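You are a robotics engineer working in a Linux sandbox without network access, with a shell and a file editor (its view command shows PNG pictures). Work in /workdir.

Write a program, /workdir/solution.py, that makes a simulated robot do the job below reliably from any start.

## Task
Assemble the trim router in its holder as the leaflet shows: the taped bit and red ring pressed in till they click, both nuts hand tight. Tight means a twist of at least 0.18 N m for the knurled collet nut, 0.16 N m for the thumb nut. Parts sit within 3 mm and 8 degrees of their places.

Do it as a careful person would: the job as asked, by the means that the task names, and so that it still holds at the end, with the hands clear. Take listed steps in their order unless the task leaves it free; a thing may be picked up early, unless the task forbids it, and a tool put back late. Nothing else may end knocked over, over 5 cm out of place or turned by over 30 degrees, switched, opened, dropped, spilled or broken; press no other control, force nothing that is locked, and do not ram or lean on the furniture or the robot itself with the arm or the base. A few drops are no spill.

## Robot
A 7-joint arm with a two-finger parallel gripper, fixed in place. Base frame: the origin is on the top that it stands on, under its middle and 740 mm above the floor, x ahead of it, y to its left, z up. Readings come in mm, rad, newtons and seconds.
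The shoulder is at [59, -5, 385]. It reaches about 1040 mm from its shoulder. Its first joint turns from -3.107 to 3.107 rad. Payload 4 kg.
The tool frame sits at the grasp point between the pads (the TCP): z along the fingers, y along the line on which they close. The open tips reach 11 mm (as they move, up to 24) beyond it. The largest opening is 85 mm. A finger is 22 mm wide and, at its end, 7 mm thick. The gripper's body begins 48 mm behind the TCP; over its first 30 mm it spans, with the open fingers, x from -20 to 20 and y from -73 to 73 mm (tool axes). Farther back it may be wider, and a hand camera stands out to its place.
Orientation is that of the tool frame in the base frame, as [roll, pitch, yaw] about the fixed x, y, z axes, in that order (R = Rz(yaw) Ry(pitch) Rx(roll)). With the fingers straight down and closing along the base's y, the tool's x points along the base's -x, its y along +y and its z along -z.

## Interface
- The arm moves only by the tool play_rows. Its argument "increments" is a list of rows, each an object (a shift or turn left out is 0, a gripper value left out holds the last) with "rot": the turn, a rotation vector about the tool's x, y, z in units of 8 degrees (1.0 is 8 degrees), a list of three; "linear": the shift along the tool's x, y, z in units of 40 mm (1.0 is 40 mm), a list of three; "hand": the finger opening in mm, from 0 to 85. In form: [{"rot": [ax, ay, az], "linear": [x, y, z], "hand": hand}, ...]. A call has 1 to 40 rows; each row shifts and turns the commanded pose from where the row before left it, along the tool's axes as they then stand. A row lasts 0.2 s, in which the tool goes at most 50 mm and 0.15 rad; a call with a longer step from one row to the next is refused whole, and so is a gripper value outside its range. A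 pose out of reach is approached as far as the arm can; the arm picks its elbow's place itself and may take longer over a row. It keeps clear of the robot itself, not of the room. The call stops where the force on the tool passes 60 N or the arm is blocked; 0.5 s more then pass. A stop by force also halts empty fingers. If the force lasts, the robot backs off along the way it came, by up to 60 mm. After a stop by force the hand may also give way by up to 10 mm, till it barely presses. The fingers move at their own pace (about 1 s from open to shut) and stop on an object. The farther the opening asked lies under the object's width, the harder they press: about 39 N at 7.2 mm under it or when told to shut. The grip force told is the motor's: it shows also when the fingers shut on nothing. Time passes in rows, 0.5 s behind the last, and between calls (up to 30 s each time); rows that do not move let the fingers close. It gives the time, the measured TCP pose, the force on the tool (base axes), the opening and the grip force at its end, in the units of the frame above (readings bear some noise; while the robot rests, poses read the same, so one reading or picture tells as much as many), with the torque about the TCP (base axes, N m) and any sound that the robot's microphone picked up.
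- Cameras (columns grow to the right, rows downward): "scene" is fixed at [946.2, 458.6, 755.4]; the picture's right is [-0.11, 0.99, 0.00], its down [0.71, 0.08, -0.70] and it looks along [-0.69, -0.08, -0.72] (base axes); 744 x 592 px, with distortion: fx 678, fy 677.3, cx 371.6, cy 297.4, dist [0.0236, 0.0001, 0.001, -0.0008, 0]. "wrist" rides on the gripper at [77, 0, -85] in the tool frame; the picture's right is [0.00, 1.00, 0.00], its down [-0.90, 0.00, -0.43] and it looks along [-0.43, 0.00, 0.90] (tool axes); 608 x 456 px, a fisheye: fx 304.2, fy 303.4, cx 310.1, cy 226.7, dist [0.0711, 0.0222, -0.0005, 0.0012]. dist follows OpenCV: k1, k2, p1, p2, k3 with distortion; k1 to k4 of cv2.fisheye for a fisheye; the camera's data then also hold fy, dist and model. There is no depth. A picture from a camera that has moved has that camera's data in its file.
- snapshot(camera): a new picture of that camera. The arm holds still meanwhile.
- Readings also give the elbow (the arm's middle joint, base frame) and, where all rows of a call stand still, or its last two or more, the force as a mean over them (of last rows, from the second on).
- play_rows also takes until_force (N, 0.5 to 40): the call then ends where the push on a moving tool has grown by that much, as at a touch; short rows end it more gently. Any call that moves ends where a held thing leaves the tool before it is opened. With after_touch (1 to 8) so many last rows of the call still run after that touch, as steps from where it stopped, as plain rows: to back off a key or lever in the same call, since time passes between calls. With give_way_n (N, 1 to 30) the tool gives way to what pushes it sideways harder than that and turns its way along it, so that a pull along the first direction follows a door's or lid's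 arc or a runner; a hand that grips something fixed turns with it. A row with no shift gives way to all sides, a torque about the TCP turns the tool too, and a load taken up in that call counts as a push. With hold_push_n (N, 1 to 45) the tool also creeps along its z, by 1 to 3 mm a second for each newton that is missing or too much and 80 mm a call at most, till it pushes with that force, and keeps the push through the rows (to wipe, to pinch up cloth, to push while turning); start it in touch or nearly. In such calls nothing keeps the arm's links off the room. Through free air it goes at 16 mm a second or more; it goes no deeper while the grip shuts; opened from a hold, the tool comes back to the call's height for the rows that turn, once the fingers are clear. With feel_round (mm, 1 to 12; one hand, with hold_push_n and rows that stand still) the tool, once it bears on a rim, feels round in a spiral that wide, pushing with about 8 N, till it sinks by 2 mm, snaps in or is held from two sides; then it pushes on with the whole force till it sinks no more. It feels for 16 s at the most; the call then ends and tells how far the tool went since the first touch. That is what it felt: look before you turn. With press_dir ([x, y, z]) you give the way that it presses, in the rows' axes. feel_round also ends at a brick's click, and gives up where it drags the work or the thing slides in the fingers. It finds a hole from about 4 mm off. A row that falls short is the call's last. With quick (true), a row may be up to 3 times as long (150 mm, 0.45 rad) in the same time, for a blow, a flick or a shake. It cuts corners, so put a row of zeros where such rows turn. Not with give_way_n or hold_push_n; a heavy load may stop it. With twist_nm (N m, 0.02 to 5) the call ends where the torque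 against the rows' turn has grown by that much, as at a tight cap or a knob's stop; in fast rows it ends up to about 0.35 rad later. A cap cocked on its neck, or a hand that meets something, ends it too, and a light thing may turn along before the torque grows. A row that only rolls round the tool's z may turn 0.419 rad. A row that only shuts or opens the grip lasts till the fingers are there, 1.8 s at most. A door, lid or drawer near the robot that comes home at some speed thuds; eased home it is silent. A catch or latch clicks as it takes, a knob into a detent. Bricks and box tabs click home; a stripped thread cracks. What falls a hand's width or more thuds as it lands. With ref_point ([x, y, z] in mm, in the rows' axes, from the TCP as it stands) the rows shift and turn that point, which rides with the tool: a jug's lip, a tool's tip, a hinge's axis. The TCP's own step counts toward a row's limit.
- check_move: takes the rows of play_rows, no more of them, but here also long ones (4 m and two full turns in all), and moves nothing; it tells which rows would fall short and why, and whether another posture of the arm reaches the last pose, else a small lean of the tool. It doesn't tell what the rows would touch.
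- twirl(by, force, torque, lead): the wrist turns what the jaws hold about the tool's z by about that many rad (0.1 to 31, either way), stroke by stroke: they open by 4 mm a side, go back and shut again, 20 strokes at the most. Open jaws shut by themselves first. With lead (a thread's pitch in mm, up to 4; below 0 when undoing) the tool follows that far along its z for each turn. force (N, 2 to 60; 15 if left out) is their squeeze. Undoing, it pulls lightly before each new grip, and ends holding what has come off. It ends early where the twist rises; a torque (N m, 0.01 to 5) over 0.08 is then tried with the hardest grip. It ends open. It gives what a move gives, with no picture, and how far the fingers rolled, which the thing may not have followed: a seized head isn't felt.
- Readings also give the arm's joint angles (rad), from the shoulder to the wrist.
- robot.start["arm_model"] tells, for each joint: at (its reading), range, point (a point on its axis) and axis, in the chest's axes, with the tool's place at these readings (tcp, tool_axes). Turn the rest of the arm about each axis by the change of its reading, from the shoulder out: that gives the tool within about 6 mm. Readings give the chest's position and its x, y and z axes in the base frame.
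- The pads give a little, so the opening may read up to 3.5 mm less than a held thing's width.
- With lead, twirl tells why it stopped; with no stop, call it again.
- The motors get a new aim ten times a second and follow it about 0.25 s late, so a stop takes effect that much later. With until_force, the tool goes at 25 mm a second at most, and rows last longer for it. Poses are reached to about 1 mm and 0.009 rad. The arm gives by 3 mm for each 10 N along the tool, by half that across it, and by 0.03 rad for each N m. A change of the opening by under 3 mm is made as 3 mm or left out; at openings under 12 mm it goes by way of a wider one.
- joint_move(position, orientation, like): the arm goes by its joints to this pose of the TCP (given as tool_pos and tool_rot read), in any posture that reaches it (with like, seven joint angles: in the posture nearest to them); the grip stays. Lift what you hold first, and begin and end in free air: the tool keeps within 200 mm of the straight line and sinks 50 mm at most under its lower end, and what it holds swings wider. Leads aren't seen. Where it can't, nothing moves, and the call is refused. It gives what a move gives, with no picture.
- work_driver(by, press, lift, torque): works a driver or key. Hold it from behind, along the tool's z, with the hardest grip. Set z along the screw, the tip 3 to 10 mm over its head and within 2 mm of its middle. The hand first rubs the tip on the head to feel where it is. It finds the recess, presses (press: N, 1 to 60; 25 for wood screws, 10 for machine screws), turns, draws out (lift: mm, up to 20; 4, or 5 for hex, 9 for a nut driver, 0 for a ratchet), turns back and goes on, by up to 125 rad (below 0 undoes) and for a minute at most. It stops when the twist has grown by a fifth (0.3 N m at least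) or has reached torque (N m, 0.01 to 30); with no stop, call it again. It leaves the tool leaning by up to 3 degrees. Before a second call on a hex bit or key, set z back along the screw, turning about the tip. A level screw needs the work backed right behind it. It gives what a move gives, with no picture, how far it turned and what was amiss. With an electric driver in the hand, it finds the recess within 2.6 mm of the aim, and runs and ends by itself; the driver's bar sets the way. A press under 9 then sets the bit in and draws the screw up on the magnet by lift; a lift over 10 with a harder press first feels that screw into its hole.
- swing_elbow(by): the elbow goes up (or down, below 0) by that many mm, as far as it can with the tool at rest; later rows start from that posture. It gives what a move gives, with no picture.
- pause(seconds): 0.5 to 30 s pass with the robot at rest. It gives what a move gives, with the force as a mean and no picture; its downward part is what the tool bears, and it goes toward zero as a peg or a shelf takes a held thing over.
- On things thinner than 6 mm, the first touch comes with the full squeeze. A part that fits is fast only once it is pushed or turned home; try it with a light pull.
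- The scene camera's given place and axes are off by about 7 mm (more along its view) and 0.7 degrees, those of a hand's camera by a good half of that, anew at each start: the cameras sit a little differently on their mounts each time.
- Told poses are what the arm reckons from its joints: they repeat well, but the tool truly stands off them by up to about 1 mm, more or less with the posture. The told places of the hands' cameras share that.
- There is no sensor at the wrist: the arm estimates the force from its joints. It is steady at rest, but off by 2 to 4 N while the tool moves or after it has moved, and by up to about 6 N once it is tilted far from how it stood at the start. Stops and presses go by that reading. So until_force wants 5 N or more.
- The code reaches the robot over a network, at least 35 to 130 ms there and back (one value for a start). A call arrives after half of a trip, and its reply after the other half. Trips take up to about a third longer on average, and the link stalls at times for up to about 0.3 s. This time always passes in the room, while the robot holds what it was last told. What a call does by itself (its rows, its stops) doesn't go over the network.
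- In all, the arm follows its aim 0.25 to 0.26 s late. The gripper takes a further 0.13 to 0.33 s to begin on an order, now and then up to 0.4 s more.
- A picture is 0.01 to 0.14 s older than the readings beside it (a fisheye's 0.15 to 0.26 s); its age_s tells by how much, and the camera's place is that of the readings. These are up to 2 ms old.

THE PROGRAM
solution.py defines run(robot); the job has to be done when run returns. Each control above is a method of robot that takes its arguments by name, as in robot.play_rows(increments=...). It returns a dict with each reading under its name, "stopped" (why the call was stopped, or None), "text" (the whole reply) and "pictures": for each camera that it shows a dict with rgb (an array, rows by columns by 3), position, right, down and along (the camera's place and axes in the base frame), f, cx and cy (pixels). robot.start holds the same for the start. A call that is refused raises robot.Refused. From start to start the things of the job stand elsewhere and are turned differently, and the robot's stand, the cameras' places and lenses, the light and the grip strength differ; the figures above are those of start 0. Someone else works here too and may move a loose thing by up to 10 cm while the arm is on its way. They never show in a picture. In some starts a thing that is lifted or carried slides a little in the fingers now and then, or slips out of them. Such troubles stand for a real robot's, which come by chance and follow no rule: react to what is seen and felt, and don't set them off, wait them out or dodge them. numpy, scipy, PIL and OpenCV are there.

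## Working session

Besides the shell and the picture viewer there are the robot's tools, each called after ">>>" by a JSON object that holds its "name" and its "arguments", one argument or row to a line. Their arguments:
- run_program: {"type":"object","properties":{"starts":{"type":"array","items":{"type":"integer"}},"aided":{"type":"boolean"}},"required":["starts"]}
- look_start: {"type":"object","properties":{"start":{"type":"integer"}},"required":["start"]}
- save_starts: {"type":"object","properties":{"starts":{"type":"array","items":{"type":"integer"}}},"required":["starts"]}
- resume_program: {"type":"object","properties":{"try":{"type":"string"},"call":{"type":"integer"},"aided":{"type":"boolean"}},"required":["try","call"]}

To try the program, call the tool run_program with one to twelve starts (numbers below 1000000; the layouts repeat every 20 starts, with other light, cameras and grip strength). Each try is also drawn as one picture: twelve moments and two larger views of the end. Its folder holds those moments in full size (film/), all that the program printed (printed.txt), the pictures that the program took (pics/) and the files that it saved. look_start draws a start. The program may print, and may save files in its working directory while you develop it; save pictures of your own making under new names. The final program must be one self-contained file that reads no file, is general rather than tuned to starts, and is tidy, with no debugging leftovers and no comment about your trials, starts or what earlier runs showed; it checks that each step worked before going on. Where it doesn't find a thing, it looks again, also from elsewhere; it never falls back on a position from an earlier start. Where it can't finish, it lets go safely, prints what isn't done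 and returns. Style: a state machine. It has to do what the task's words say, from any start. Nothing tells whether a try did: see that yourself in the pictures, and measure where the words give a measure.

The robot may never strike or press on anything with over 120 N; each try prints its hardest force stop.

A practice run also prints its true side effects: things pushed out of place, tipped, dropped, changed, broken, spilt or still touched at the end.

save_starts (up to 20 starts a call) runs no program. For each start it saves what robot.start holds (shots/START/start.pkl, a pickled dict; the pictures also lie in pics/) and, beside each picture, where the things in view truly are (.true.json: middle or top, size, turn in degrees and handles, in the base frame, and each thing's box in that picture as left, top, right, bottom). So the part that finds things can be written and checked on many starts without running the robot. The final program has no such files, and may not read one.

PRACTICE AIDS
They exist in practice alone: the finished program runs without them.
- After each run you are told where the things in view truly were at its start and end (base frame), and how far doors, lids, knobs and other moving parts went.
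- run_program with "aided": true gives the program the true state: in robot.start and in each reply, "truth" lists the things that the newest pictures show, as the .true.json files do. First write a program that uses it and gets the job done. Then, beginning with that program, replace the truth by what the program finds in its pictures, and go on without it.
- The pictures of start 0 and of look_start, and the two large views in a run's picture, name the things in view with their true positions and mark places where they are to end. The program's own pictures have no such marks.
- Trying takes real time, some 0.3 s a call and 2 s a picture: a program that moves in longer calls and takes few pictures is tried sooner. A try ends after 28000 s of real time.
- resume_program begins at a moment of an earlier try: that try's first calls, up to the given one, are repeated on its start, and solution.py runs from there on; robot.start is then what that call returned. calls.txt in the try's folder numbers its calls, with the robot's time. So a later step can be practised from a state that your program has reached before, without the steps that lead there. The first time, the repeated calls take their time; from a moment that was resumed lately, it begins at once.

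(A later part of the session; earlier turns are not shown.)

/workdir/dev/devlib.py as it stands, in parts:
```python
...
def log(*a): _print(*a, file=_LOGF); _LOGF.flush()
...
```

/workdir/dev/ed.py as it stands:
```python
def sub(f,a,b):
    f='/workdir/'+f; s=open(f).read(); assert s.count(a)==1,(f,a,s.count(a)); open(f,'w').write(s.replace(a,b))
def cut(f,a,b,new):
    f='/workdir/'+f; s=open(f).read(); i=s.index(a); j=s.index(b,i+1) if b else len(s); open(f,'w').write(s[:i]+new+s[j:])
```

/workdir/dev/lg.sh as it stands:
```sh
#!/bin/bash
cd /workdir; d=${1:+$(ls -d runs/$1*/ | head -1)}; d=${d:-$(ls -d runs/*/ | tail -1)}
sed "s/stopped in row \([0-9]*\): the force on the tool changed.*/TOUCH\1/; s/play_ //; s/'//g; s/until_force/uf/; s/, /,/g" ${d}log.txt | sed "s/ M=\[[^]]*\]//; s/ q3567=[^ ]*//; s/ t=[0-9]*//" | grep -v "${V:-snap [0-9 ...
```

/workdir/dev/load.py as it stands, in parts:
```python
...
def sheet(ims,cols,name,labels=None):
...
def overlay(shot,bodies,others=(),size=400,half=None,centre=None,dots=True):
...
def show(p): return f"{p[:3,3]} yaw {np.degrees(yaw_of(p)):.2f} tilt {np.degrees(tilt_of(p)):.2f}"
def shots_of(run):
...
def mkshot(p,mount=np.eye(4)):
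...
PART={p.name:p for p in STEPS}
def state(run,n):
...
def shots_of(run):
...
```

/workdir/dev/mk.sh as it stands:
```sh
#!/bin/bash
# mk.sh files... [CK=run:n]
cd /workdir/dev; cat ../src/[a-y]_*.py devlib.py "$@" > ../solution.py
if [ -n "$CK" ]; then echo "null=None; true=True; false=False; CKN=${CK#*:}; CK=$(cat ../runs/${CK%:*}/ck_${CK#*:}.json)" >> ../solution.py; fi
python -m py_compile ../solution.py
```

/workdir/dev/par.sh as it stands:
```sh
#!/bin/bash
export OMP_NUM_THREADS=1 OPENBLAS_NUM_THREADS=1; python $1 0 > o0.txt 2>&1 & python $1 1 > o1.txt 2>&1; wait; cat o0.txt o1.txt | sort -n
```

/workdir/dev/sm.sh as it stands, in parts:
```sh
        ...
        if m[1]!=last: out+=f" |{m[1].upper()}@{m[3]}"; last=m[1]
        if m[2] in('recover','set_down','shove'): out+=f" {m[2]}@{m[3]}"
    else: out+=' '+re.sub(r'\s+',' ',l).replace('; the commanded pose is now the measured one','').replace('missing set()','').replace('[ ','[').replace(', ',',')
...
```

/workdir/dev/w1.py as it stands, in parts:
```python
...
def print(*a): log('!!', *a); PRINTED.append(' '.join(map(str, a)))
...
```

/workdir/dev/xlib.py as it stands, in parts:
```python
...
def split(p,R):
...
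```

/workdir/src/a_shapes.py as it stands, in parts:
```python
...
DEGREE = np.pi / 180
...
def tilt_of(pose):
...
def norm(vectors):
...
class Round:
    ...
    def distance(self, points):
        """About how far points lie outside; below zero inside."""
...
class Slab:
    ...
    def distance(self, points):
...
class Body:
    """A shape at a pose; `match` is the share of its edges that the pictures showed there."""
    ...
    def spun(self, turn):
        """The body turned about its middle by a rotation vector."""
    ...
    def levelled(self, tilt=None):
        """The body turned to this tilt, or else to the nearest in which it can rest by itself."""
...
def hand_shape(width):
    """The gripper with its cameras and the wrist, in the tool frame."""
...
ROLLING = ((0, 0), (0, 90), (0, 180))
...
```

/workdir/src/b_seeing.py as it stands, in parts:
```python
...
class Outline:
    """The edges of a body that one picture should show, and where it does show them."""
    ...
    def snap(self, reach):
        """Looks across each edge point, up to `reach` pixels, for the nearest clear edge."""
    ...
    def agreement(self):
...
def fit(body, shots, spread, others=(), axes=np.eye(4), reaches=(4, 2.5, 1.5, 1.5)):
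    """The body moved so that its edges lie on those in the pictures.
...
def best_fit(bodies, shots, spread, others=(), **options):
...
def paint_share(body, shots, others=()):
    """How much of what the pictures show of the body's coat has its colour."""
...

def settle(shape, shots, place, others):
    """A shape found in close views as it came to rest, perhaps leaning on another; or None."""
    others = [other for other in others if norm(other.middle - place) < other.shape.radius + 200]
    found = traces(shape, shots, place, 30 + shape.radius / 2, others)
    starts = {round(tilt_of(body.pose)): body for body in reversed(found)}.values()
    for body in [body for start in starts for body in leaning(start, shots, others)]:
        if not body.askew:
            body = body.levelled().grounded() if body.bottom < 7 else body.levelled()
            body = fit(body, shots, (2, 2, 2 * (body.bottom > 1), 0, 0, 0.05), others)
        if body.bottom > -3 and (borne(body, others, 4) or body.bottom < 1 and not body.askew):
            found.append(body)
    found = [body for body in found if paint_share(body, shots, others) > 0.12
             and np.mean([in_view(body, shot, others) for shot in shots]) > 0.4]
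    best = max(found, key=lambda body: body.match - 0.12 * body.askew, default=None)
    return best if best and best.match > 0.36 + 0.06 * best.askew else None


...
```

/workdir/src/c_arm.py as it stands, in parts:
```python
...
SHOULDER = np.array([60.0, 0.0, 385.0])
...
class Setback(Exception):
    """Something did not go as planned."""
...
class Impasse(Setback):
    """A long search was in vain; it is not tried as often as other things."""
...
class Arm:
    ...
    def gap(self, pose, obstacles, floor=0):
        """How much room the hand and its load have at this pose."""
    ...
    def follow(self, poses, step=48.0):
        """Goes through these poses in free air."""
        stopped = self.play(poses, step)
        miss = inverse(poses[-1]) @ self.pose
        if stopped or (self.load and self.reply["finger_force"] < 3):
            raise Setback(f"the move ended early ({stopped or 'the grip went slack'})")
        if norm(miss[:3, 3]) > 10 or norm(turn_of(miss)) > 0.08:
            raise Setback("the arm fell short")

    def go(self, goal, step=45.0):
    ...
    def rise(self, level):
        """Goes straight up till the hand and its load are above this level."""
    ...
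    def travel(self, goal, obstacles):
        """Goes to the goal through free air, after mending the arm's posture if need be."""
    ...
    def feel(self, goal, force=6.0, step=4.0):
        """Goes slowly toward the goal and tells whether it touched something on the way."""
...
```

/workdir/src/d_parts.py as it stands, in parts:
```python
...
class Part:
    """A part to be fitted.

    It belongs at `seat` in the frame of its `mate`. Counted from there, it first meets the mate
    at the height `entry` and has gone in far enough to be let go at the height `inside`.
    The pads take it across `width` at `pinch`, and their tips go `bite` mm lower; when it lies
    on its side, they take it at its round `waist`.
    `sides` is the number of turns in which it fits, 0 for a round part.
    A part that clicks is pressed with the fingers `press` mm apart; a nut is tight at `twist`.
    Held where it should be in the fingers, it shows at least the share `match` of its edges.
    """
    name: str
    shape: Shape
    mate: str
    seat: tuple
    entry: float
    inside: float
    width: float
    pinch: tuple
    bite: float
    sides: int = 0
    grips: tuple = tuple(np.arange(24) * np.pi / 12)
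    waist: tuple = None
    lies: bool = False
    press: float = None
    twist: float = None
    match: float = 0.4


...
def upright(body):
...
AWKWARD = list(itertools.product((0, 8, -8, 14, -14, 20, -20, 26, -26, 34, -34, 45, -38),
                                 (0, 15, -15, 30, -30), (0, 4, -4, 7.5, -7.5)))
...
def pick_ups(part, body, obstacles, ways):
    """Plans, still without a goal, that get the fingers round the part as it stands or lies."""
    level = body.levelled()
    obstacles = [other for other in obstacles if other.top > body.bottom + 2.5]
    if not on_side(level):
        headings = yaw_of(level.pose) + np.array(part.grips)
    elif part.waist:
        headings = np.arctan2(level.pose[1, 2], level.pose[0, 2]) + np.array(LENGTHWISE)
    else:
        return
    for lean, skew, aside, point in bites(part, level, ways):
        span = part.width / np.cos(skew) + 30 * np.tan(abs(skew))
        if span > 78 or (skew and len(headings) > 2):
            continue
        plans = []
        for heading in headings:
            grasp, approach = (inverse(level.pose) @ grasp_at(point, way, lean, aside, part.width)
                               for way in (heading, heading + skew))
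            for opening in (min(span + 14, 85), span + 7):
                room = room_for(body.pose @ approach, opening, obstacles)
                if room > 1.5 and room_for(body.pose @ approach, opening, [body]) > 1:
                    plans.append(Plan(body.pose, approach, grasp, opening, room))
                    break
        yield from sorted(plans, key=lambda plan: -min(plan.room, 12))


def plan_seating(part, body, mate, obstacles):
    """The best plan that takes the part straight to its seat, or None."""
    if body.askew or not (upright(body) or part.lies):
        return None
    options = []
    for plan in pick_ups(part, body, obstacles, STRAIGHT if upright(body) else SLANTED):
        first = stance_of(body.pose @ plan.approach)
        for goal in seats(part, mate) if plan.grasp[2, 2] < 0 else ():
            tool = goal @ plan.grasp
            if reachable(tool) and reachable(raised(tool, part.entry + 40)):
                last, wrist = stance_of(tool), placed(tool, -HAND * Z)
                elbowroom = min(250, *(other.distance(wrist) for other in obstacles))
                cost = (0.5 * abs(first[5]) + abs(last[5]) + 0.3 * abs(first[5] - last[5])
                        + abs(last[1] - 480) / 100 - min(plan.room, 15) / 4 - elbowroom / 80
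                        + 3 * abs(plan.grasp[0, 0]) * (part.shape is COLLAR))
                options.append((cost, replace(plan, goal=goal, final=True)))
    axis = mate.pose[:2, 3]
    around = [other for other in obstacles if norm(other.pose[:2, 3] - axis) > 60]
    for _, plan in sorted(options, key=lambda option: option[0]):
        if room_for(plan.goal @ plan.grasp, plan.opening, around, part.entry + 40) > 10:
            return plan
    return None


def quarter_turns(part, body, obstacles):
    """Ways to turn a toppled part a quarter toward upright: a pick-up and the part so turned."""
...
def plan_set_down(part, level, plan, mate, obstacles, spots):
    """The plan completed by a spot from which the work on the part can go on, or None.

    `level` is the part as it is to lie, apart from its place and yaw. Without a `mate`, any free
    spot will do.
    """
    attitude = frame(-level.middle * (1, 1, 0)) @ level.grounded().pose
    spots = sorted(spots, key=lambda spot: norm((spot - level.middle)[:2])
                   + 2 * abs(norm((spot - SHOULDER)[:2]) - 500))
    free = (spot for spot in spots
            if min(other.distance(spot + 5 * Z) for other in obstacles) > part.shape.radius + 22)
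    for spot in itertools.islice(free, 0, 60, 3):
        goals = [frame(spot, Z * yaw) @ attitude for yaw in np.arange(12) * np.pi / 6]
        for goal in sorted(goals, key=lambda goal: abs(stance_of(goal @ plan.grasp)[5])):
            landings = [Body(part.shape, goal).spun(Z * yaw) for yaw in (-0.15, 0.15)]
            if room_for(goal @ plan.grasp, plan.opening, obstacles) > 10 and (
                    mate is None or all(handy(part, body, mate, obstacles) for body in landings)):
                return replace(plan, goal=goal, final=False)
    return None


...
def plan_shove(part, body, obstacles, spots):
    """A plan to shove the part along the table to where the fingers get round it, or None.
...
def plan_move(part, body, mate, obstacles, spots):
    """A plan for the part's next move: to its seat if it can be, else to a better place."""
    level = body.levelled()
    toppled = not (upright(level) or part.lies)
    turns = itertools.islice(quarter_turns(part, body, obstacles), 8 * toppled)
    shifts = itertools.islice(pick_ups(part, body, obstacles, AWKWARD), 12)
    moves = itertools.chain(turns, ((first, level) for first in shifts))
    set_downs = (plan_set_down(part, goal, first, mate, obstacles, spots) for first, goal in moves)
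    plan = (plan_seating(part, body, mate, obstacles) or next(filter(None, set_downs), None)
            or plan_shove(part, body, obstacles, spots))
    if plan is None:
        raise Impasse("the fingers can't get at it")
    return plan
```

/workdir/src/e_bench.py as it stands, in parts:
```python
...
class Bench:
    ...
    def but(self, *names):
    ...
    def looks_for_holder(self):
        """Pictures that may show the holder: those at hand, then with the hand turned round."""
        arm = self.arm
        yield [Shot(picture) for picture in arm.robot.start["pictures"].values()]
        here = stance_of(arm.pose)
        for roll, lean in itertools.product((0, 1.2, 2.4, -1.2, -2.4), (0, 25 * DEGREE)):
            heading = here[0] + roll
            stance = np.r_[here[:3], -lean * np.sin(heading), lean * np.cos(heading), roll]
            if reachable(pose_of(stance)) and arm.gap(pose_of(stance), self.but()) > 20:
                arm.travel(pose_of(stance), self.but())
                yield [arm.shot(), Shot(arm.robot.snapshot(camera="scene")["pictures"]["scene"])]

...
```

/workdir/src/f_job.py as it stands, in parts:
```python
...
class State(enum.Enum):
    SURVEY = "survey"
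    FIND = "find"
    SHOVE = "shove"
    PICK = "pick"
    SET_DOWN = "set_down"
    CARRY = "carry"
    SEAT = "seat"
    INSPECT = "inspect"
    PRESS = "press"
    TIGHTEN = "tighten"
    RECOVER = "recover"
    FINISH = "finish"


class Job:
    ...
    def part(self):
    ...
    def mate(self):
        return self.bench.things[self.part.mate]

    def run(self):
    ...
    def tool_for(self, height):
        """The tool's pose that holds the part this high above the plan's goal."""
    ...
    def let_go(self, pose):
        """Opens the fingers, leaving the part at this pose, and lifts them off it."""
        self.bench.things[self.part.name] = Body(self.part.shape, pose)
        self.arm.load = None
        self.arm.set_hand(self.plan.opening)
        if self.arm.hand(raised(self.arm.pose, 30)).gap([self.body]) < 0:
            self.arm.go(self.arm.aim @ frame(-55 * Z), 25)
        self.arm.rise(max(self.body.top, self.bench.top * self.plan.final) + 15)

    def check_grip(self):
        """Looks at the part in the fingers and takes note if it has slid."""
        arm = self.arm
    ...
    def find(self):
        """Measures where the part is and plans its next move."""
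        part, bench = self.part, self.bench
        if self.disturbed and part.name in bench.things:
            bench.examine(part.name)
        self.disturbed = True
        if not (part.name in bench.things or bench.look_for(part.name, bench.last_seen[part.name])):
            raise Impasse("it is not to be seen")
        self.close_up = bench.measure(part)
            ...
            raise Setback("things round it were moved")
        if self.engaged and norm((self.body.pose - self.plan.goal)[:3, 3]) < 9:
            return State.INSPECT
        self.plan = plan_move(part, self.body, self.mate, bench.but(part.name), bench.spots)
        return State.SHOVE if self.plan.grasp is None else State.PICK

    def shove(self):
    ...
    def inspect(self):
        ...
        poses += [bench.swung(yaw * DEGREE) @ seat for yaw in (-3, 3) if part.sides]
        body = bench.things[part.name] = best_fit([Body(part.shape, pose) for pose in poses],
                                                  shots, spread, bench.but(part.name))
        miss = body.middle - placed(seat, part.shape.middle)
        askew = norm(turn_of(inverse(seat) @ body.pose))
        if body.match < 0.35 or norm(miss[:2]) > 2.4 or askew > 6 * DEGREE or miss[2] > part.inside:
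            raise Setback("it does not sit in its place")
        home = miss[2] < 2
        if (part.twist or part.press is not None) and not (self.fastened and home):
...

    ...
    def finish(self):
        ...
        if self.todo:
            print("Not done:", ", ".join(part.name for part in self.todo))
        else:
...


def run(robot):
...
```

View /workdir/pics/v.png

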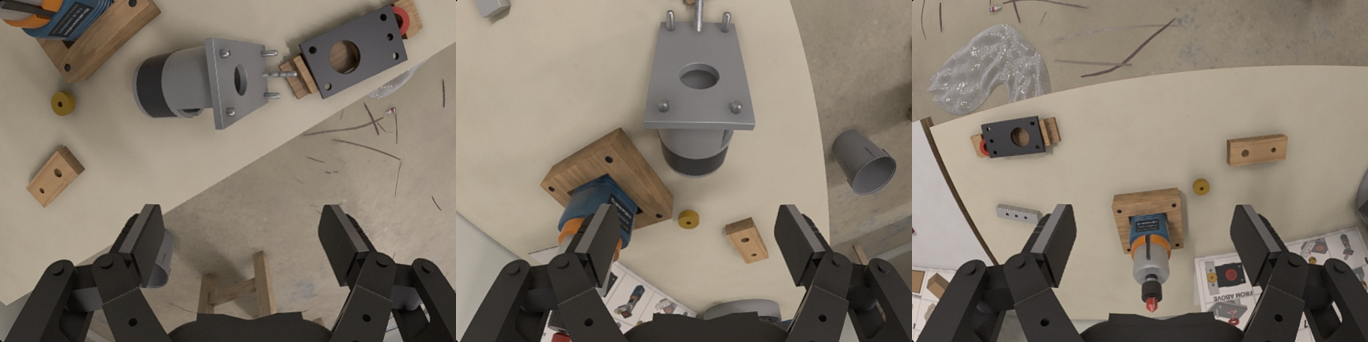

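```bash
cd /workdir/dev; python - <<'E'
from ed import *
D='src/d_parts.py'; E_='src/e_bench.py'; F='src/f_job.py'
sub(F,'''        if body.match < 0.35 or norm(miss[:2]) > 2.4 or askew > 6 * DEGREE or miss[2] > part.inside:
            raise Setback("it does not sit in its place")
''','''        if body.match * min(1, 5 * paint_share(body, shots, others)) < 0.35:
            raise Setback("it is not to be seen in its place")
        if norm(miss[:2]) > 2.4 or askew > 6 * DEGREE or miss[2] > part.inside:
            raise Setback("it does not sit right")
''')
sub(F,'''        body = bench.things[part.name] = best_fit([Body(part.shape, pose) for pose in poses],
                                                  shots, spread, bench.but(part.name))
''','''        others = bench.but(part.name)
        body = best_fit([Body(part.shape, pose) for pose in poses], shots, spread, others)
        bench.things[part.name] = body
''')
sub(D,'''                               for way in (heading, heading + skew))
            for opening''','''                               for way in (heading, heading + skew))
            if Body(hand_shape(round(span)), body.pose @ approach).gap(obstacles, -30) < 0:
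                continue
            for opening''')
sub(D,'''    It belongs at `seat` in the frame of its `mate`. Counted from there, it first meets the mate
    at the height `entry` and has gone in far enough to be let go at the height `inside`.
''','''    It belongs at `seat` in the frame of its `mate`. Counted from there, it first meets the mate
    at the height `entry` and has gone in far enough to be let go at the height `inside`.
    Without a mate, it is only to be moved out of the way.
''')
sub(D,'    if body.askew or not (upright(body) or part.lies):','    if mate is None or body.askew or not (upright(body) or part.lies):')
cut(D,'''    """A plan for the part's next move''',None,'''    """A plan for the part's next move, to its seat if it can be, else to a better place; or None."""
    level = body.levelled()
    toppled = not (upright(level) or part.lies)
    turns = itertools.islice(quarter_turns(part, body, obstacles), 8 * toppled)
    shifts = itertools.islice(pick_ups(part, body, obstacles, AWKWARD), 12)
    moves = itertools.chain(turns, ((first, level) for first in shifts))
    set_downs = (plan_set_down(part, goal, first, mate, obstacles, spots) for first, goal in moves)
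    return (plan_seating(part, body, mate, obstacles) or next(filter(None, set_downs), None)
            or plan_shove(part, body, obstacles, spots))
''')
sub(D,"A plan for the part's next move, to its seat if it can be, else to a better place; or None.","A plan for the part's next move, to its seat or else to a better place; or None.")
sub(D,'''    spots = sorted(spots, key=lambda spot: norm((spot - level.middle)[:2])
                   + 2 * abs(norm((spot - SHOULDER)[:2]) - 500))
''','''    centre = np.mean(spots, axis=0)
    spots = sorted(spots, key=lambda spot: norm((spot - level.middle)[:2]) + norm(spot - centre)
                   + 2 * abs(norm((spot - SHOULDER)[:2]) - 500))
''')
sub(D,'''            if min(other.distance(spot + 5 * Z) for other in obstacles) > part.shape.radius + 22)
''','''            if min(other.distance(spot + 5 * Z) for other in obstacles) > part.shape.radius + 22)
''')
sub(F,'''    SHOVE = "shove"
''','''    MAKE_ROOM = "make_room"
    SHOVE = "shove"
''')
sub(F,'return self.bench.things[self.part.mate]','return self.bench.things.get(self.part.mate)')
sub(F,'''        return State.SHOVE if self.plan.grasp is None else State.PICK
''','''        if self.plan is None:
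            return State.MAKE_ROOM
        return State.SHOVE if self.plan.grasp is None else State.PICK

    def make_room(self):
        """The fingers can't get at the part: has the nearest loose part moved aside first."""
        things = self.bench.things
        if self.mate is None:
            raise Impasse(f"the {self.todo.pop(0).name} is in the way and can't be moved")
        gaps = {step: self.body.gap([things[step.name]], -30)
                for step in self.todo[1:] if step.name in things}
        if min(gaps.values(), default=30) > 25:
            raise Impasse("the fingers can't get at it")
        self.todo.insert(0, replace(min(gaps, key=gaps.get), mate=None))
        return State.FIND
''')
sub(F,'''        self.arm.rise(max(self.body.top, self.bench.top * self.plan.final) + 15)
''','''        self.arm.rise(max(self.body.top, self.bench.top * self.plan.final) + 15)
        if self.mate is None:
            self.todo.pop(0)
''')
sub(F,'''        arm = self.arm
        arm.travel(self.tool_for(25), self.bench.but())
        arm.go(self.tool_for(14))
''','''        """Puts the part on the table; from higher up if it was turned, as it may hang lower."""
        arm, plan = self.arm, self.plan
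        turns = abs(tilt_of(plan.goal) - tilt_of(plan.start)) > 30 * DEGREE
        arm.travel(self.tool_for(25 + turns * self.part.shape.radius), self.bench.but())
        arm.feel(self.tool_for(14))
''')
sub(F,'", ".join(part.name for part in self.todo))','", ".join(part.name for part in self.todo if part.mate))')
sub(F,'''        if self.engaged and norm((self.body.pose - self.plan.goal)[:3, 3]) < 9:
''','''        if self.engaged and self.plan and norm((self.body.pose - self.plan.goal)[:3, 3]) < 9:
''')
E
sed -n '/    def set_down/,/    def carry/p' ../src/f_job.py
```

```text
    def set_down(self):
        """Puts the part on the table; from higher up if it was turned, as it may hang lower."""
        arm, plan = self.arm, self.plan
        turns = abs(tilt_of(plan.goal) - tilt_of(plan.start)) > 30 * DEGREE
        arm.travel(self.tool_for(25 + turns * self.part.shape.radius), self.bench.but())
        arm.feel(self.tool_for(14))
        arm.feel(self.tool_for(-4), step=2)
        self.let_go(self.plan.goal)
        return State.FIND

    def carry(self):
```

```bash
cd /workdir/dev; CK=028_start47:113 ./mk.sh w1.py; grep -n "@11[34]" ../runs/028_start47/log.txt; python -c "
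import json;print(json.load(open('../runs/028_start47/ck_113.json'))['state'])"
```

```text
142:> bit recover @113
144:> bit find @114
recover
```

>>> {"name": "resume_program", "arguments": {
  "try": "028_start47",
  "call": 113,
  "aided": true
}}

```text
start 47: the program ran to its end; ended at 1155 s after 346 calls; force stops 0; side effects: none; picture: runs/029_start47/film.png
truly, at the start (base frame, mm): brass collet middle [289.0, -598.0, 12.0], turned 7.0 degrees; depth collar middle [277.0, -448.0, 7.0], turned 140.0 degrees; trimmer base middle [240.0, -242.0, 59.0], turned -138.0 degrees; sole plate middle [495.0, -555.0, 19.0], turned -36.0 degrees; edge fence middle [632.0, -425.0, 7.0], turned 100.0 degrees; knurled collet nut middle [486.0, -423.0, 9.0], turned -91.0 degrees; taped groove bit middle [168.0, -424.0, 6.0], turned -70.0 degrees; insert ring middle [568.0, -608.0, 19.0], turned -36.0 degrees; thumb nut middle [458.0, -672.0, 8.0], turned 94.0 degrees; leaflet middle [325.0, -13.0, 133.0], turned -43.0 degrees; trimmer motor middle [357.0, -378.0, 84.0], turned -45.0 degrees
truly, at the end (base frame, mm): depth collar middle [357.0, -378.0, 88.0], turned -47.0 degrees; trimmer base middle [368.0, -390.0, 154.0], turned -48.0 degrees; sole plate middle [368.0, -390.0, 184.0], turned -48.0 degrees; edge fence middle [393.0, -418.0, 194.0], turned 132.0 degrees; knurled collet nut middle [357.0, -378.0, 161.0], turned -112.0 degrees; taped groove bit middle [357.0, -378.0, 167.0], turned -119.0 degrees; insert ring middle [358.0, -379.0, 184.0], turned -19.0 degrees; thumb nut middle [393.0, -418.0, 209.0], turned 108.0 degrees; trimmer motor middle [357.0, -378.0, 84.0], turned -47.0 degrees; ribbed rest middle [520.0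, -573.0, 8.0], turned -36.0 degrees; shank block middle [145.0, -322.0, 9.0], turned -45.0 degrees; leaflet middle [325.0, -13.0, 133.0], turned -43.0 degrees
The router is assembled.
```

```bash
cd /workdir/dev; sed -i "s/in('recover','set_down','shove')/in('recover','set_down','shove','make_room')/" sm.sh; ./sm.sh 029; ./mk.sh w1.py inj.py; rm -f ../runs/027*/shots*.pkl
```

```text
## runs/029_start47/
 |BIT@113 recover@113 make_room@134 |COLLAR@134 l0 set_down@150 |BIT@155 m0.50 r4 + |COLLAR@220 |BASE@244 |SOLE PLATE@269 |RING@294 l14 set_down@304 |FENCE@359 |THUMB NUT@384 l14 set_down@394 + |@458 !! The router is assembled.
```

>>> {"name": "run_program", "arguments": {
  "starts": [42,43,46,49,52,54],
  "aided": true
}}

```text
start 42: the program ran to its end; ended at 1834 s after 783 calls; force stops 0; side effects: none; picture: runs/030_start42/film.png
truly, at the start (base frame, mm): brass collet middle [484.0, -267.0, 12.0], turned -44.0 degrees; depth collar middle [376.0, -191.0, 7.0], turned 35.0 degrees; trimmer base middle [589.0, -494.0, 59.0], turned 161.0 degrees; sole plate middle [402.0, -458.0, 19.0], turned -42.0 degrees; edge fence middle [562.0, -229.0, 7.0], turned 59.0 degrees; knurled collet nut middle [253.0, -386.0, 9.0], turned 97.0 degrees; taped groove bit middle [324.0, -263.0, 6.0], turned -58.0 degrees; insert ring middle [469.0, -518.0, 19.0], turned -42.0 degrees; thumb nut middle [335.0, -370.0, 8.0], turned -164.0 degrees; leaflet middle [385.0, 70.0, 133.0], turned -45.0 degrees; trimmer motor middle [428.0, -308.0, 84.0], turned -45.0 degrees
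truly, at the end (base frame, mm): depth collar middle [427.0, -308.0, 88.0], turned -47.0 degrees; trimmer base middle [438.0, -319.0, 154.0], turned -48.0 degrees; sole plate middle [438.0, -319.0, 184.0], turned -48.0 degrees; edge fence middle [463.0, -348.0, 194.0], turned -47.0 degrees; knurled collet nut middle [428.0, -308.0, 161.0], turned 87.0 degrees; taped groove bit middle [428.0, -308.0, 167.0], turned -141.0 degrees; insert ring middle [428.0, -308.0, 184.0], turned 4.0 degrees; thumb nut middle [463.0, -348.0, 209.0], turned 26.0 degrees; trimmer motor middle [428.0, -308.0, 84.0], turned -47.0 degrees; ribbed rest middle [424.0, -478.0, 8.0], turned -42.0 degrees; shank block middle [216.0, -251.0, 9.0], turned -45.0 degrees; leaflet middle [385.0, 70.0, 133.0], turned -45.0 degrees
The router is assembled.

start 43: the program ran to its end; ended at 1281 s after 535 calls; force stops 0; side effects: none; picture: runs/030_start43/film.png
truly, at the start (base frame, mm): brass collet middle [315.0, 200.0, 12.0], turned 0.0 degrees; depth collar middle [257.0, 350.0, 7.0], turned 98.0 degrees; trimmer base middle [432.0, 359.0, 59.0], turned -62.0 degrees; sole plate middle [574.0, 520.0, 19.0], turned 20.0 degrees; edge fence middle [430.0, 710.0, 7.0], turned -59.0 degrees; knurled collet nut middle [241.0, 512.0, 9.0], turned -42.0 degrees; taped groove bit middle [453.0, 454.0, 6.0], turned -163.0 degrees; insert ring middle [658.0, 551.0, 19.0], turned 20.0 degrees; thumb nut middle [476.0, 561.0, 8.0], turned -42.0 degrees; trimmer motor middle [343.0, 463.0, 84.0], turned 45.0 degrees; leaflet middle [-61.0, 401.0, 133.0], turned 45.0 degrees; shank block middle [286.0, 251.0, 9.0], turned 45.0 degrees
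truly, at the end (base frame, mm): depth collar middle [343.0, 463.0, 88.0], turned 42.0 degrees; trimmer base middle [354.0, 474.0, 154.0], turned 42.0 degrees; sole plate middle [355.0, 474.0, 184.0], turned 42.0 degrees; edge fence middle [383.0, 499.0, 194.0], turned 42.0 degrees; knurled collet nut middle [343.0, 463.0, 161.0], turned -127.0 degrees; taped groove bit middle [343.0, 463.0, 167.0], turned -135.0 degrees; insert ring middle [343.0, 464.0, 184.0], turned -172.0 degrees; thumb nut middle [383.0, 499.0, 209.0], turned -42.0 degrees; trimmer motor middle [343.0, 463.0, 84.0], turned 44.0 degrees; ribbed rest middle [602.0, 530.0, 8.0], turned 20.0 degrees; shank block middle [286.0, 251.0, 9.0], turned 45.0 degrees
The router is assembled.

start 46: the program ran to its end; ended at 1435 s after 580 calls; force stops 0; side effects: none; picture: runs/030_start46/film.png
truly, at the start (base frame, mm): brass collet middle [640.0, 49.0, 12.0], turned -33.0 degrees; depth collar middle [528.0, -59.0, 7.0], turned -164.0 degrees; trimmer base middle [638.0, 225.0, 59.0], turned 104.0 degrees; sole plate middle [749.0, -88.0, 19.0], turned -5.0 degrees; edge fence middle [892.0, 33.0, 7.0], turned 141.0 degrees; knurled collet nut middle [418.0, 110.0, 9.0], turned 95.0 degrees; taped groove bit middle [378.0, 55.0, 6.0], turned -113.0 degrees; insert ring middle [839.0, -96.0, 19.0], turned -5.0 degrees; thumb nut middle [693.0, -16.0, 8.0], turned -163.0 degrees; trimmer motor middle [570.0, 85.0, 84.0], turned 0.0 degrees; leaflet middle [281.0, 318.0, 133.0], turned -4.0 degrees; shank block middle [380.0, -25.0, 9.0], turned 0.0 degrees
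truly, at the end (base frame, mm): depth collar middle [570.0, 85.0, 88.0], turned -2.0 degrees; trimmer base middle [586.0, 84.0, 154.0], turned -4.0 degrees; sole plate middle [586.0, 84.0, 184.0], turned -4.0 degrees; edge fence middle [624.0, 82.0, 194.0], turned 176.0 degrees; knurled collet nut middle [570.0, 85.0, 161.0], turned 69.0 degrees; taped groove bit middle [570.0, 85.0, 167.0], turned 173.0 degrees; insert ring middle [571.0, 85.0, 184.0], turned 5.0 degrees; thumb nut middle [624.0, 81.0, 209.0], turned -133.0 degrees; trimmer motor middle [570.0, 85.0, 84.0], turned -2.0 degrees; shank block middle [380.0, -25.0, 9.0], turned 0.0 degrees; ribbed rest middle [779.0, -91.0, 8.0], turned -5.0 degrees; leaflet middle [281.0, 318.0, 133.0], turned -4.0 degrees
The router is assembled.

start 49: the program ran to its end; ended at 2409 s after 1161 calls; force stops 0; side effects: none; picture: runs/030_start49/film.png
truly, at the start (base frame, mm): brass collet middle [199.0, 189.0, 12.0], turned 113.0 degrees; depth collar middle [448.0, 331.0, 7.0], turned -40.0 degrees; trimmer base middle [238.0, 546.0, 59.0], turned -11.0 degrees; sole plate middle [428.0, 430.0, 19.0], turned 48.0 degrees; edge fence middle [424.0, 703.0, 7.0], turned -93.0 degrees; knurled collet nut middle [113.0, 346.0, 9.0], turned -133.0 degrees; taped groove bit middle [192.0, 337.0, 6.0], turned -72.0 degrees; insert ring middle [488.0, 497.0, 19.0], turned 48.0 degrees; thumb nut middle [526.0, 374.0, 8.0], turned -1.0 degrees; trimmer motor middle [272.0, 392.0, 84.0], turned 45.0 degrees; leaflet middle [-98.0, 367.0, 133.0], turned 45.0 degrees; shank block middle [172.0, 199.0, 9.0], turned 61.0 degrees; ribbed rest middle [448.0, 453.0, 8.0], turned 48.0 degrees
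truly, at the end (base frame, mm): depth collar middle [273.0, 393.0, 88.0], turned 46.0 degrees; trimmer base middle [284.0, 403.0, 154.0], turned 45.0 degrees; sole plate middle [284.0, 403.0, 184.0], turned 45.0 degrees; edge fence middle [433.0, 660.0, 12.0], turned -16.0 degrees; taped groove bit middle [273.0, 393.0, 167.0], turned -85.0 degrees; insert ring middle [273.0, 393.0, 184.0], turned 63.0 degrees; thumb nut middle [526.0, 374.0, 8.0], turned -1.0 degrees; ribbed rest middle [448.0, 453.0, 8.0], turned 48.0 degrees; trimmer motor middle [273.0, 393.0, 84.0], turned 45.0 degrees; repair wax box middle [760.0, 838.0, 9.0], turned 142.0 degrees; leaflet middle [549.0, 1007.0, 133.0], turned 45.0 degrees; hinge box middle [852.0, 746.0, 9.0], turned 129.0 degrees
Not done: fence, thumb nut

start 52: the program ran to its end; ended at 1013 s after 400 calls; force stops 0; side effects: none; picture: runs/030_start52/film.png
truly, at the start (base frame, mm): brass collet middle [634.0, 203.0, 12.0], turned -135.0 degrees; depth collar middle [501.0, 157.0, 7.0], turned 35.0 degrees; trimmer base middle [708.0, 169.0, 59.0], turned -108.0 degrees; sole plate middle [733.0, -21.0, 19.0], turned 19.0 degrees; edge fence middle [711.0, 266.0, 7.0], turned 95.0 degrees; knurled collet nut middle [785.0, 120.0, 9.0], turned -170.0 degrees; taped groove bit middle [370.0, 188.0, 6.0], turned -120.0 degrees; insert ring middle [819.0, 8.0, 19.0], turned 19.0 degrees; thumb nut middle [578.0, 263.0, 8.0], turned -106.0 degrees; leaflet middle [288.0, 363.0, 133.0], turned -2.0 degrees
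truly, at the end (base frame, mm): depth collar middle [501.0, 157.0, 7.0], turned 35.0 degrees; trimmer base middle [708.0, 169.0, 59.0], turned -108.0 degrees; sole plate middle [733.0, -21.0, 19.0], turned 19.0 degrees; edge fence middle [711.0, 266.0, 7.0], turned 95.0 degrees; knurled collet nut middle [620.0, 135.0, 161.0], turned 55.0 degrees; taped groove bit middle [344.0, 259.0, 6.0], turned 104.0 degrees; insert ring middle [819.0, 8.0, 19.0], turned 19.0 degrees; thumb nut middle [578.0, 263.0, 8.0], turned -106.0 degrees; leaflet middle [288.0, 363.0, 133.0], turned -1.0 degrees; shank block middle [430.0, 25.0, 9.0], turned 0.0 degrees; trimmer motor middle [620.0, 135.0, 84.0], turned 2.0 degrees
Not done: bit, collar, base, sole plate, ring, fence, thumb nut

start 54: the program ran to its end; ended at 1786 s after 803 calls; force stops 0; side effects: none; picture: runs/030_start54/film.png
truly, at the start (base frame, mm): brass collet middle [568.0, 425.0, 12.0], turned -81.0 degrees; depth collar middle [196.0, 299.0, 7.0], turned 58.0 degrees; trimmer base middle [195.0, 643.0, 59.0], turned 17.0 degrees; sole plate middle [499.0, 502.0, 19.0], turned 23.0 degrees; edge fence middle [534.0, 718.0, 7.0], turned 135.0 degrees; knurled collet nut middle [436.0, 276.0, 9.0], turned -119.0 degrees; taped groove bit middle [413.0, 352.0, 6.0], turned -41.0 degrees; insert ring middle [581.0, 538.0, 19.0], turned 23.0 degrees; thumb nut middle [333.0, 580.0, 8.0], turned -169.0 degrees; leaflet middle [-29.0, 350.0, 133.0], turned 31.0 degrees; trimmer motor middle [343.0, 463.0, 84.0], turned 45.0 degrees; shank block middle [286.0, 251.0, 9.0], turned 45.0 degrees
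truly, at the end (base frame, mm): depth collar middle [196.0, 299.0, 7.0], turned 58.0 degrees; trimmer base middle [195.0, 643.0, 59.0], turned 17.0 degrees; sole plate middle [499.0, 502.0, 19.0], turned 23.0 degrees; edge fence middle [534.0, 718.0, 7.0], turned 135.0 degrees; knurled collet nut middle [462.0, 342.0, 9.0], turned -15.0 degrees; taped groove bit middle [412.0, 347.0, 6.0], turned -106.0 degrees; thumb nut middle [333.0, 580.0, 8.0], turned -169.0 degrees; trimmer motor middle [343.0, 463.0, 84.0], turned 45.0 degrees; ribbed rest middle [526.0, 514.0, 8.0], turned 23.0 degrees; shank block middle [286.0, 251.0, 9.0], turned 45.0 degrees
Not done: collet nut, bit, collar, base, sole plate, ring, fence, thumb nut
```

```bash
cd /workdir/dev; W=1500 ./sm.sh 030 | sed 's/the move ended early //g; s/stopped in row \([0-9]*\): the held thing left the tool/SLIP\1/g; s/\.0,/,/g; s/\.0\]/]/g'
```

```text
## runs/030_start42/
 |COLLET@0 r4 l8 set_down@34 |COLLET NUT@70 + |BIT@119 m0.55 r4 = grip 38 shift [0.06 0.35 -0.08] pitch 0.6 m 0.78 true [2.1 -0.1 1.4] t 7 0 = grip 39 shift [0.03 0.15 -0.36] pitch 0.7 m 0.75 true [1.6 -0.5 1.7] t 7 0 T[[429,-309,193] y-134 t7] !! bit,seat: it does not go in recover@172 set_down@173 m0.57 + |COLLAR@245 (0.2,z2.2,a1,m0.71) T[[428,-307,88] y-44 t0] !! collar,inspect: it is not home recover@269 z81 r4 l26 T[[428,-307,88] y-44 t0] !! collar,pick: (SLIP3) recover@285 z81 r3 l26 set_down@310 |BASE@348 l8 T[[600,-500,59] y160 t0] !! base,pick: (SLIP3) recover@358 l8 set_down@383 |SOLE PLATE@420 T[[399,-461,19] y-43 t0] !! sole plate,carry: (INJ z252) recover@432 |RING@470 T[[428,-308,185] y9 t0] !! ring,carry: (INJ z258) recover@483 |FENCE@507 T[[556,-235,7] y67 t0] !! fence,pick: (SLIP3) recover@517 T[[534,-276,7] y-153 t180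] !! fence,carry: (INJ z218) recover@544 t0/180 r4 l8 set_down@568 t0/180 |THUMB NUT@604 T[[256,-424,8] y53 t180] !! thumb nut,carry: (INJ z242) recover@616 t180/180 l36 set_down@645 T[[281,-416,14] y24 t90] !! thumb nut,set_down: (SLIP5) recover@650 t90/90 l36
## runs/030_start43/
 |COLLET@0 |COLLET NUT@48 + |BIT@96 m0.54 ERR2 l0 set_down@106 m0.57 T[[415,550,6] y115 t84] !! bit,carry: (INJ z211) recover@135 m0.58 l0 set_down@164 T[[341,614,6] y-95 t84] !! bit,find: things round it were moved recover@190 ERR2 = grip 61 shift [0.09 -0.13 -0.28] pitch 0.8 m 0.91 true [1.4 0.3 -2. ] t 84 84 + |COLLAR@247 |BASE@272 |SOLE PLATE@297 l8 set_down@307 T[[455,355,3] y41 t180] !! sole plate,carry: (INJ z252) recover@331 t0/180 |RING@370 l20 set_down@380 |FENCE@436 l20 set_down@446 |THUMB NUT@482 + |@534 !! The router is assembled.
## runs/030_start46/
 |COLLET@0 r3 l0 set_down@30 |COLLET NUT@66 + |BIT@115 l0 set_down@125 m0.57 + |COLLAR@192 T[[503,-2,7] y82 t0] !! collar,carry: (INJ z228) recover@204 = grip 61 shift [0.07 -0.04 7.02] pitch -3.3 m 0.23 true [-7.5 0.7 1.2] t 2 0 T[[562,83,216] y1 t2] !! collar,carry: it has shifted in the fingers recover@231 set_down@231 |BASE@268 T[[636,200,59] y40 t0] !! base,carry: (INJ z132) recover@280 |SOLE PLATE@318 T[[758,92,3] y10 t180] !! sole plate,carry: (SLIP5) recover@331 t0/180 |RING@371 l14 set_down@381 |FENCE@438 l45 set_down@451 CALLS 10 |THUMB NUT@501 T[[697,-17,8] y-160 t0] !! thumb nut,carry: (INJ z170) recover@513 + |@579 !! The router is assembled.
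## runs/030_start49/
 |COLLET@0 r2 l8 set_down@30 T[[372,343,12] y172 t0] !! collet,find: things round it were moved recover@56 m0.45 ERR3 |COLLET NUT@87 + |BIT@136 r2 l0 set_down@146 m0.55 + |COLLAR@218 T[[316,203,7] y-8 t0] !! collar,carry: (INJ z232) recover@230 |BASE@270 |SOLE PLATE@295 |RING@319 (0.5,z2.2,a1,m0.87) |FENCE@362 l26 set_down@372 T[[360,636,12] y-145 t90] !! fence,carry: (INJ z257) recover@396 t90/90 r0 l0 shove@412 t90/90 r0 l0 shove@430 t90/90 r0 l0 shove@448 t90/90 r0 l0 shove@466 t90/90 r0 l0 shove@484 t90/90 r0 l0 shove@502 t90/90 r0 l0 shove@520 t90/90 r0 l0 shove@538 t90/90 r0 l0 shove@556 t90/90 r0 l0 shove@574 t90/90 r0 l0 shove@592 t90/90 r0 l0 shove@611 t90/90 r0 l0 shove@629 t90/90 r0 l14 shove@647 t90/90 r0 l14 shove@665 t90/90 r0 l14 shove@683 t90/90 r0 l14 shove@701 t90/90 r0 l14 shove@719 t90/90 r0 l14 shove@737 t90/90 r0 l14 shove@755 t90/90 r0 l14 shove@773 t90/90 r0 l14 shove@791 t90/90 r0 l14 shove@809 t90/90 r0 l14 shove@827 t90/90 r0 l14 shove@845 t90/90 r0 l14 shove@863 t90/90 r0 l14 shove@881 t90/90 r0 l14 shove@899 t90/90 r0 l14 shove@917 t90/90 r0 l14 shove@935 t90/90 r0 l14 shove@953 t90/90 r0 l14 shove@971 t90/90 r0 l14 shove@989 t90/90 r0 l14 shove@1007 t90/90 r0 l14 shove@1025 t90/90 r0 l14 shove@1043 t90/90 r0 l14 shove@1061 t90/90 r0 l14 shove@1079 t90/90 r0 l14 shove@1097 t90/90 r0 l14 shove@1115 t90/90 r0 l14 shove@1133 t90/90 r0 l14 shove@1151 !! Not done: fence,thumb nut
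## runs/030_start52/
 |COLLET@0 r2 l14 set_down@31 |COLLET NUT@67 r7 l8 set_down@77 T[[572,-91,9] y121 t180] !! collet nut,carry: (INJ z210) recover@102 t180/180 l0 T[[572,-92,9] y121 t180] !! collet nut,pick: (SLIP3) recover@125 t0/180 ERR14 = grip 50 shift [-0.26 0.18 -0.07] pitch 0.4 m 0.40 true [0. 0.3 0. ] t 180 0 T[[620,135,184] y144 t180] !! collet nut,carry: it has shifted in the fingers recover@157 set_down@158 t0/180 = grip 58 shift [-0.52 -0.03 0.75] pitch 0.1 m 0.43 true [-0. -0.1 -0.4] t 180 0 T[[619,132,176] y137 t180] !! collet nut,seat: it does not go in recover@218 set_down@219 T[[575,32,13] y-174 t90] !! collet nut,set_down: (SLIP14) recover@220 t90/90 l36 set_down@249 + |BIT@320 m0.47 l0 set_down@330 m0.50 T[[344,259,7] y100 t83] !! bit,carry: (INJ z214) recover@361 make_room@380 T[[344,259,6] y104 t84] !! bit,make_room: the fingers can't get at it recover@380 make_room@390 T[[344,259,6] y104 t84] !! bit,make_room: the fingers can't get at it recover@390 make_room@399 T[[344,259,6] y104 t84] !! bit,make_room: the fingers can't get at it !! Not done: bit,collar,base,sole plate,ring,fence,thumb nut
## runs/030_start54/
 |COLLET@0 = grip 16 shift [-0.42 0.46 -1.37] pitch -0.7 m 0.80 true [-0.6 -0.2 -1.6] t 0 0 |COLLET NUT@46 T[[346,323,9] y-60 t180] !! collet nut,carry: (INJ z205) recover@59 t0/180 T[[343,460,176] y-52 t180] !! collet nut,seat: it does not go in recover@121 set_down@122 t0/180 T[[342,460,176] y-51 t179] !! collet nut,seat: it does not go in recover@181 set_down@182 t0/180 T[[343,460,176] y-48 t180] !! collet nut,seat: it does not go in recover@241 set_down@242 t180/180 l36 set_down@269 t90/90 l36 set_down@303 t180/179 l0 set_down@333 t180/180 l0 set_down@355 t180/180 l0 set_down@379 t180/180 l0 set_down@401 t180/180 l0 set_down@423 t180/180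 l0 set_down@447 t180/180 l0 set_down@469 t180/180 l0 set_down@491 t180/180 l0 set_down@514 t180/180 l0 set_down@536 t180/180 l0 set_down@558 t180/180 l0 set_down@580 t180/180 l0 set_down@602 t180/180 l36 set_down@627 t90/90 r7 l54 set_down@658 T[[466,338,84] y-15 t179] !! collet nut,set_down: the arm fell short recover@664 set_down@664 T[[461,340,58] y-15 t179] !! collet nut,set_down: the arm fell short recover@672 set_down@672 T[[462,342,59] y-15 t176] !! collet nut,set_down: the arm fell short recover@680 set_down@680 T[[462,342,59] y-15 t176] !! collet nut,set_down: the arm fell short recover@688 set_down@688 T[[463,344,58] y-14 t174] !! collet nut,set_down: the arm fell short recover@696 set_down@696 T[[463,343,58] y-15 t173] !! collet nut,set_down: the a
```

```bash
cd /workdir/dev; cat > /tmp/v.py <<'E'
exec(open('/workdir/dev/load.py').read())
ims=[];lab=[]
def add(run,n,name,k=1,skip=0):
    S=[p for p in shots_of(run) if p['n']<=n]; S=S[len(S)-k-skip:len(S)-skip]; st=state(run,n); b=st['b'][name]
    for p in S:
        sh=mkshot(p,st['mount']); sh.picture=dict(sh.picture,rgb=(255*(p['rgb']/255.)**.7)); ims.append(overlay(sh,[b],size=200,half=b.shape.radius*1.1,dots=False)); lab.append(f"{run[4:]} #{p['n']} {name}")
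import re
def picks(run,name): return [int(m[1]) for m in re.finditer(rf'> {name} pick @(\d+)',open(f'/workdir/runs/{run}/log.txt').read())]
P=picks('030_start54','collet nut'); print(P)
add('030_start54',P[0],'collet nut'); add('030_start54',P[1],'collet nut',4); add('030_start54',P[5],'collet nut',1)
add('030_start54',P[5],'collet nut',3,1)
P=picks('030_start46','sole plate'); add('030_start46',P[0],'sole plate'); add('030_start46',P[1],'sole plate')
add('030_start49',412,'fence')
sheet(ims,6,'v.png',lab)
E
python /tmp/v.py; V=xxx ./lg.sh 030_start54 | sed -n '/#65[6-9] /,/#666 /p' | cut -c1-150 | head -0; grep "#6\(5[89]\|6[0-4]\) " ../runs/030_start54/log.txt | sed 's/F=.*q3567/q/'
```

```text
[48, 75, 136, 196, 256, 292, 325, 347, 371, 393, 415, 439, 461, 483, 506, 528, 550, 572, 594, 616, 647]
  #658 play_ {'n': 3} t=1607 p=[447.7, 337.4, 59.6] q=0.1,-1.1,-0.9,-0.2  
  #659 play_ {'n': 10} t=1610 p=[452.7, 359.4, 117.2] q=0.0,-1.7,-0.6,1.0  
  #660 play_ {'n': 10} t=1613 p=[454.2, 365.8, 72.5] q=-0.5,-2.3,-1.1,2.4  
  #661 swing {'by': 200} t=1614 p=[454.1, 366.0, 72.5] q=-0.2,-2.6,-1.0,2.5  {'out of reach, approached as far as the arm can': 'row 1'}
  #662 play_ {'n': 10} t=1617 p=[471.1, 348.7, 107.2] q=-1.3,-1.8,-2.1,3.1  {'out of reach, approached as far as the arm can': 'row 8 (row 8: joint 6, 7 at its end (1 is at the shoulder); short by 5.0 mm and 0.035 rad)'}
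  #663 swing {'by': 200} t=1618 p=[471.0, 348.7, 107.1] q=-1.3,-1.8,-2.0,3.1  {'out of reach, approached as far as the arm can': 'row 1'}
  #664 play_ {'n': 4} t=1619 p=[470.4, 347.7, 103.7] q=-1.3,-1.8,-2.0,3.1  {'out of reach, approached as far as the arm can': 'row 1 (row 1: joint 6, 7 at its end (1 is at the shoulder); short by 14.0 mm and 0.035 rad)'}
```

View /workdir/pics/v.png

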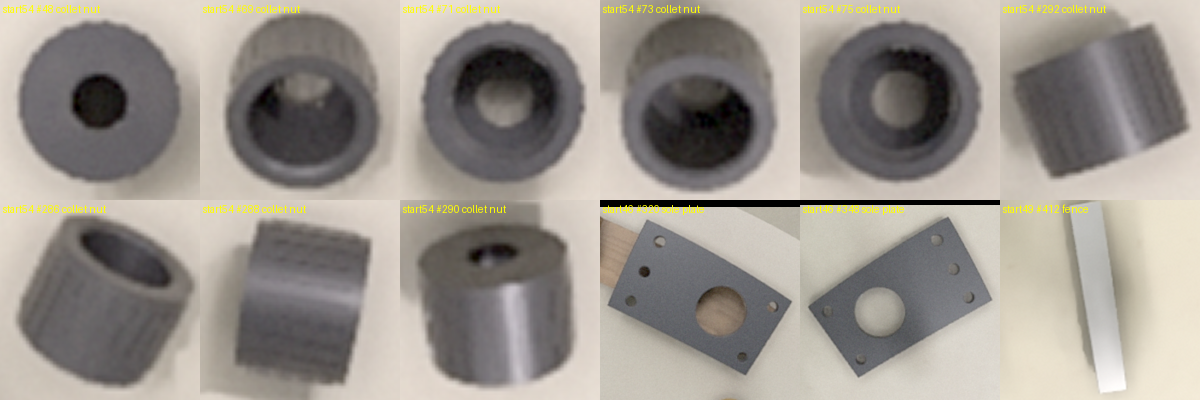

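```bash
cd /workdir/dev; python - <<'E'
from ed import *
B='src/b_seeing.py'
sub(B,'''def settle(''','''def right_way_round(body, shots, others):
    """A nut as it was found or end for end, whichever accounts for more of the edges seen."""
    def support(body):
        outlines = [Outline(shot, body, others) for shot in shots]
        for outline in outlines:
            outline.snap(1.5)
        return sum((outline.agreement() - 0.3).sum() for outline in outlines)

    ends = [body, body.spun(body.pose[:3, 0] * np.pi)]
    return max((fit(end, shots, (1, 1, 0.5, 0, 0, 0.05), others) for end in ends), key=support)


def settle(''')
sub(B,'''    return best if best and best.match > 0.36 + 0.06 * best.askew else None
''','''    if best is None or best.match < 0.36 + 0.06 * best.askew:
        return None
    return right_way_round(best, shots, others) if shape.rests is ROLLING else best
''')
E
cat > g4.py <<'E'
exec(open('load.py').read())
import re
NAMES={'collet nut': 'knurled collet nut','thumb nut': 'thumb nut'}
def support(body,shots,others):
    O=[Outline(shot, body, others) for shot in shots]
    for o in O: o.snap(1.5)
    return sum((o.agreement() - 0.3).sum() for o in O)
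for i,d in enumerate(sorted(glob.glob('/workdir/runs/0[23][08]*/shots00.pkl'))):
    if i%2!=int(sys.argv[1]): continue
    run=d.split('/')[-2]; S=shots_of(run); L=open(f'/workdir/runs/{run}/log.txt').read(); out=[]
    for m in list(re.finditer(r'> (collet nut|thumb nut) pick @(\d+)',L))[:9]:
        name,n=m[1],int(m[2]); s=[p for p in S if p['n']<=n][-4:]
        if any(p['tag']!=name+' find' for p in s): continue
        st=state(run,n); b=st['b'][name]; others=[x for k,x in st['b'].items() if k!=name]; shots=[mkshot(p,st['mount']) for p in s[:3]]
        t=[t for t in s[-1]['truth'] if t['name']==NAMES[name]]
        E=[fit(e, shots, (1, 1, 0.5, 0, 0, 0.05), others) for e in (b,b.spun(b.pose[:3,0]*np.pi))]
        out.append(f"{name[0]}{n} t{np.degrees(tilt_of(b.pose)):.0f}/{t and t[0]['tilt']} {support(E[0],shots,others):.0f}:{support(E[1],shots,others):.0f}")
    print(run[4:],*out,sep=' | ')
E
./par.sh g4.py
cat > g5.py <<'E'
exec(open('load.py').read())
st=state('030_start54',371); p=PART['collet nut']; b=st['b'][p.name]; ob=[x for k,x in st['b'].items() if k!=p.name]
print(show(b.pose)); T=list(itertools.islice(quarter_turns(p,b,ob),8)); print(len(T))
for plan,goal in T[:3]:
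    print(plan.room,show(goal.pose),show(b.pose@plan.grasp),plan_set_down(p,goal,plan,st['b']['motor'],ob,st['spots']) is not None)
E
python g5.py
```

```text
start41 | c66 t0/0 176:91 | t640 t0/0 138:-19
start42 | t632 t180/180 169:37 | t671 t90/90 146:2 | t701 t90/90 140:15 | t731 t0/0 130:-14
start43
start45 | c74 t0/0 172:101
start46 | t529 t0/0 154:9
start47
start48
start49
start50
start52 | c92 t0/0 159:92 | c117 t180/180 156:109 | c143 t0/[] 118:159 | c172 t0/180 114:157 | c237 t90/90 135:126 | c274 t0/0 161:94
start53
start54 | c75 t0/180 124:170 | c136 t0/180 117:168 | c196 t0/180 120:165 | c256 t180/180 170:117 | c292 t90/90 130:166 | c325 t180/[] 180:123 | c347 t180/[] 172:114 | c371 t180/180 188:123
[469.39 363.87  18.38] yaw 177.57 tilt 180.00
8
12.122667822169348 [469.78 373.01  12.17] yaw 177.57 tilt 90.00 [468.79 349.63  27.05] yaw -92.43 tilt 144.00 False
15.894213922349607 [467.4  372.8   12.78] yaw -167.43 tilt 90.00 [472.49 349.96  27.05] yaw -77.43 tilt 144.00 False
13.458022789907062 [465.16 371.98  12.52] yaw -152.43 tilt 90.00 [475.99 351.24  27.05] yaw -62.43 tilt 144.00 False
```

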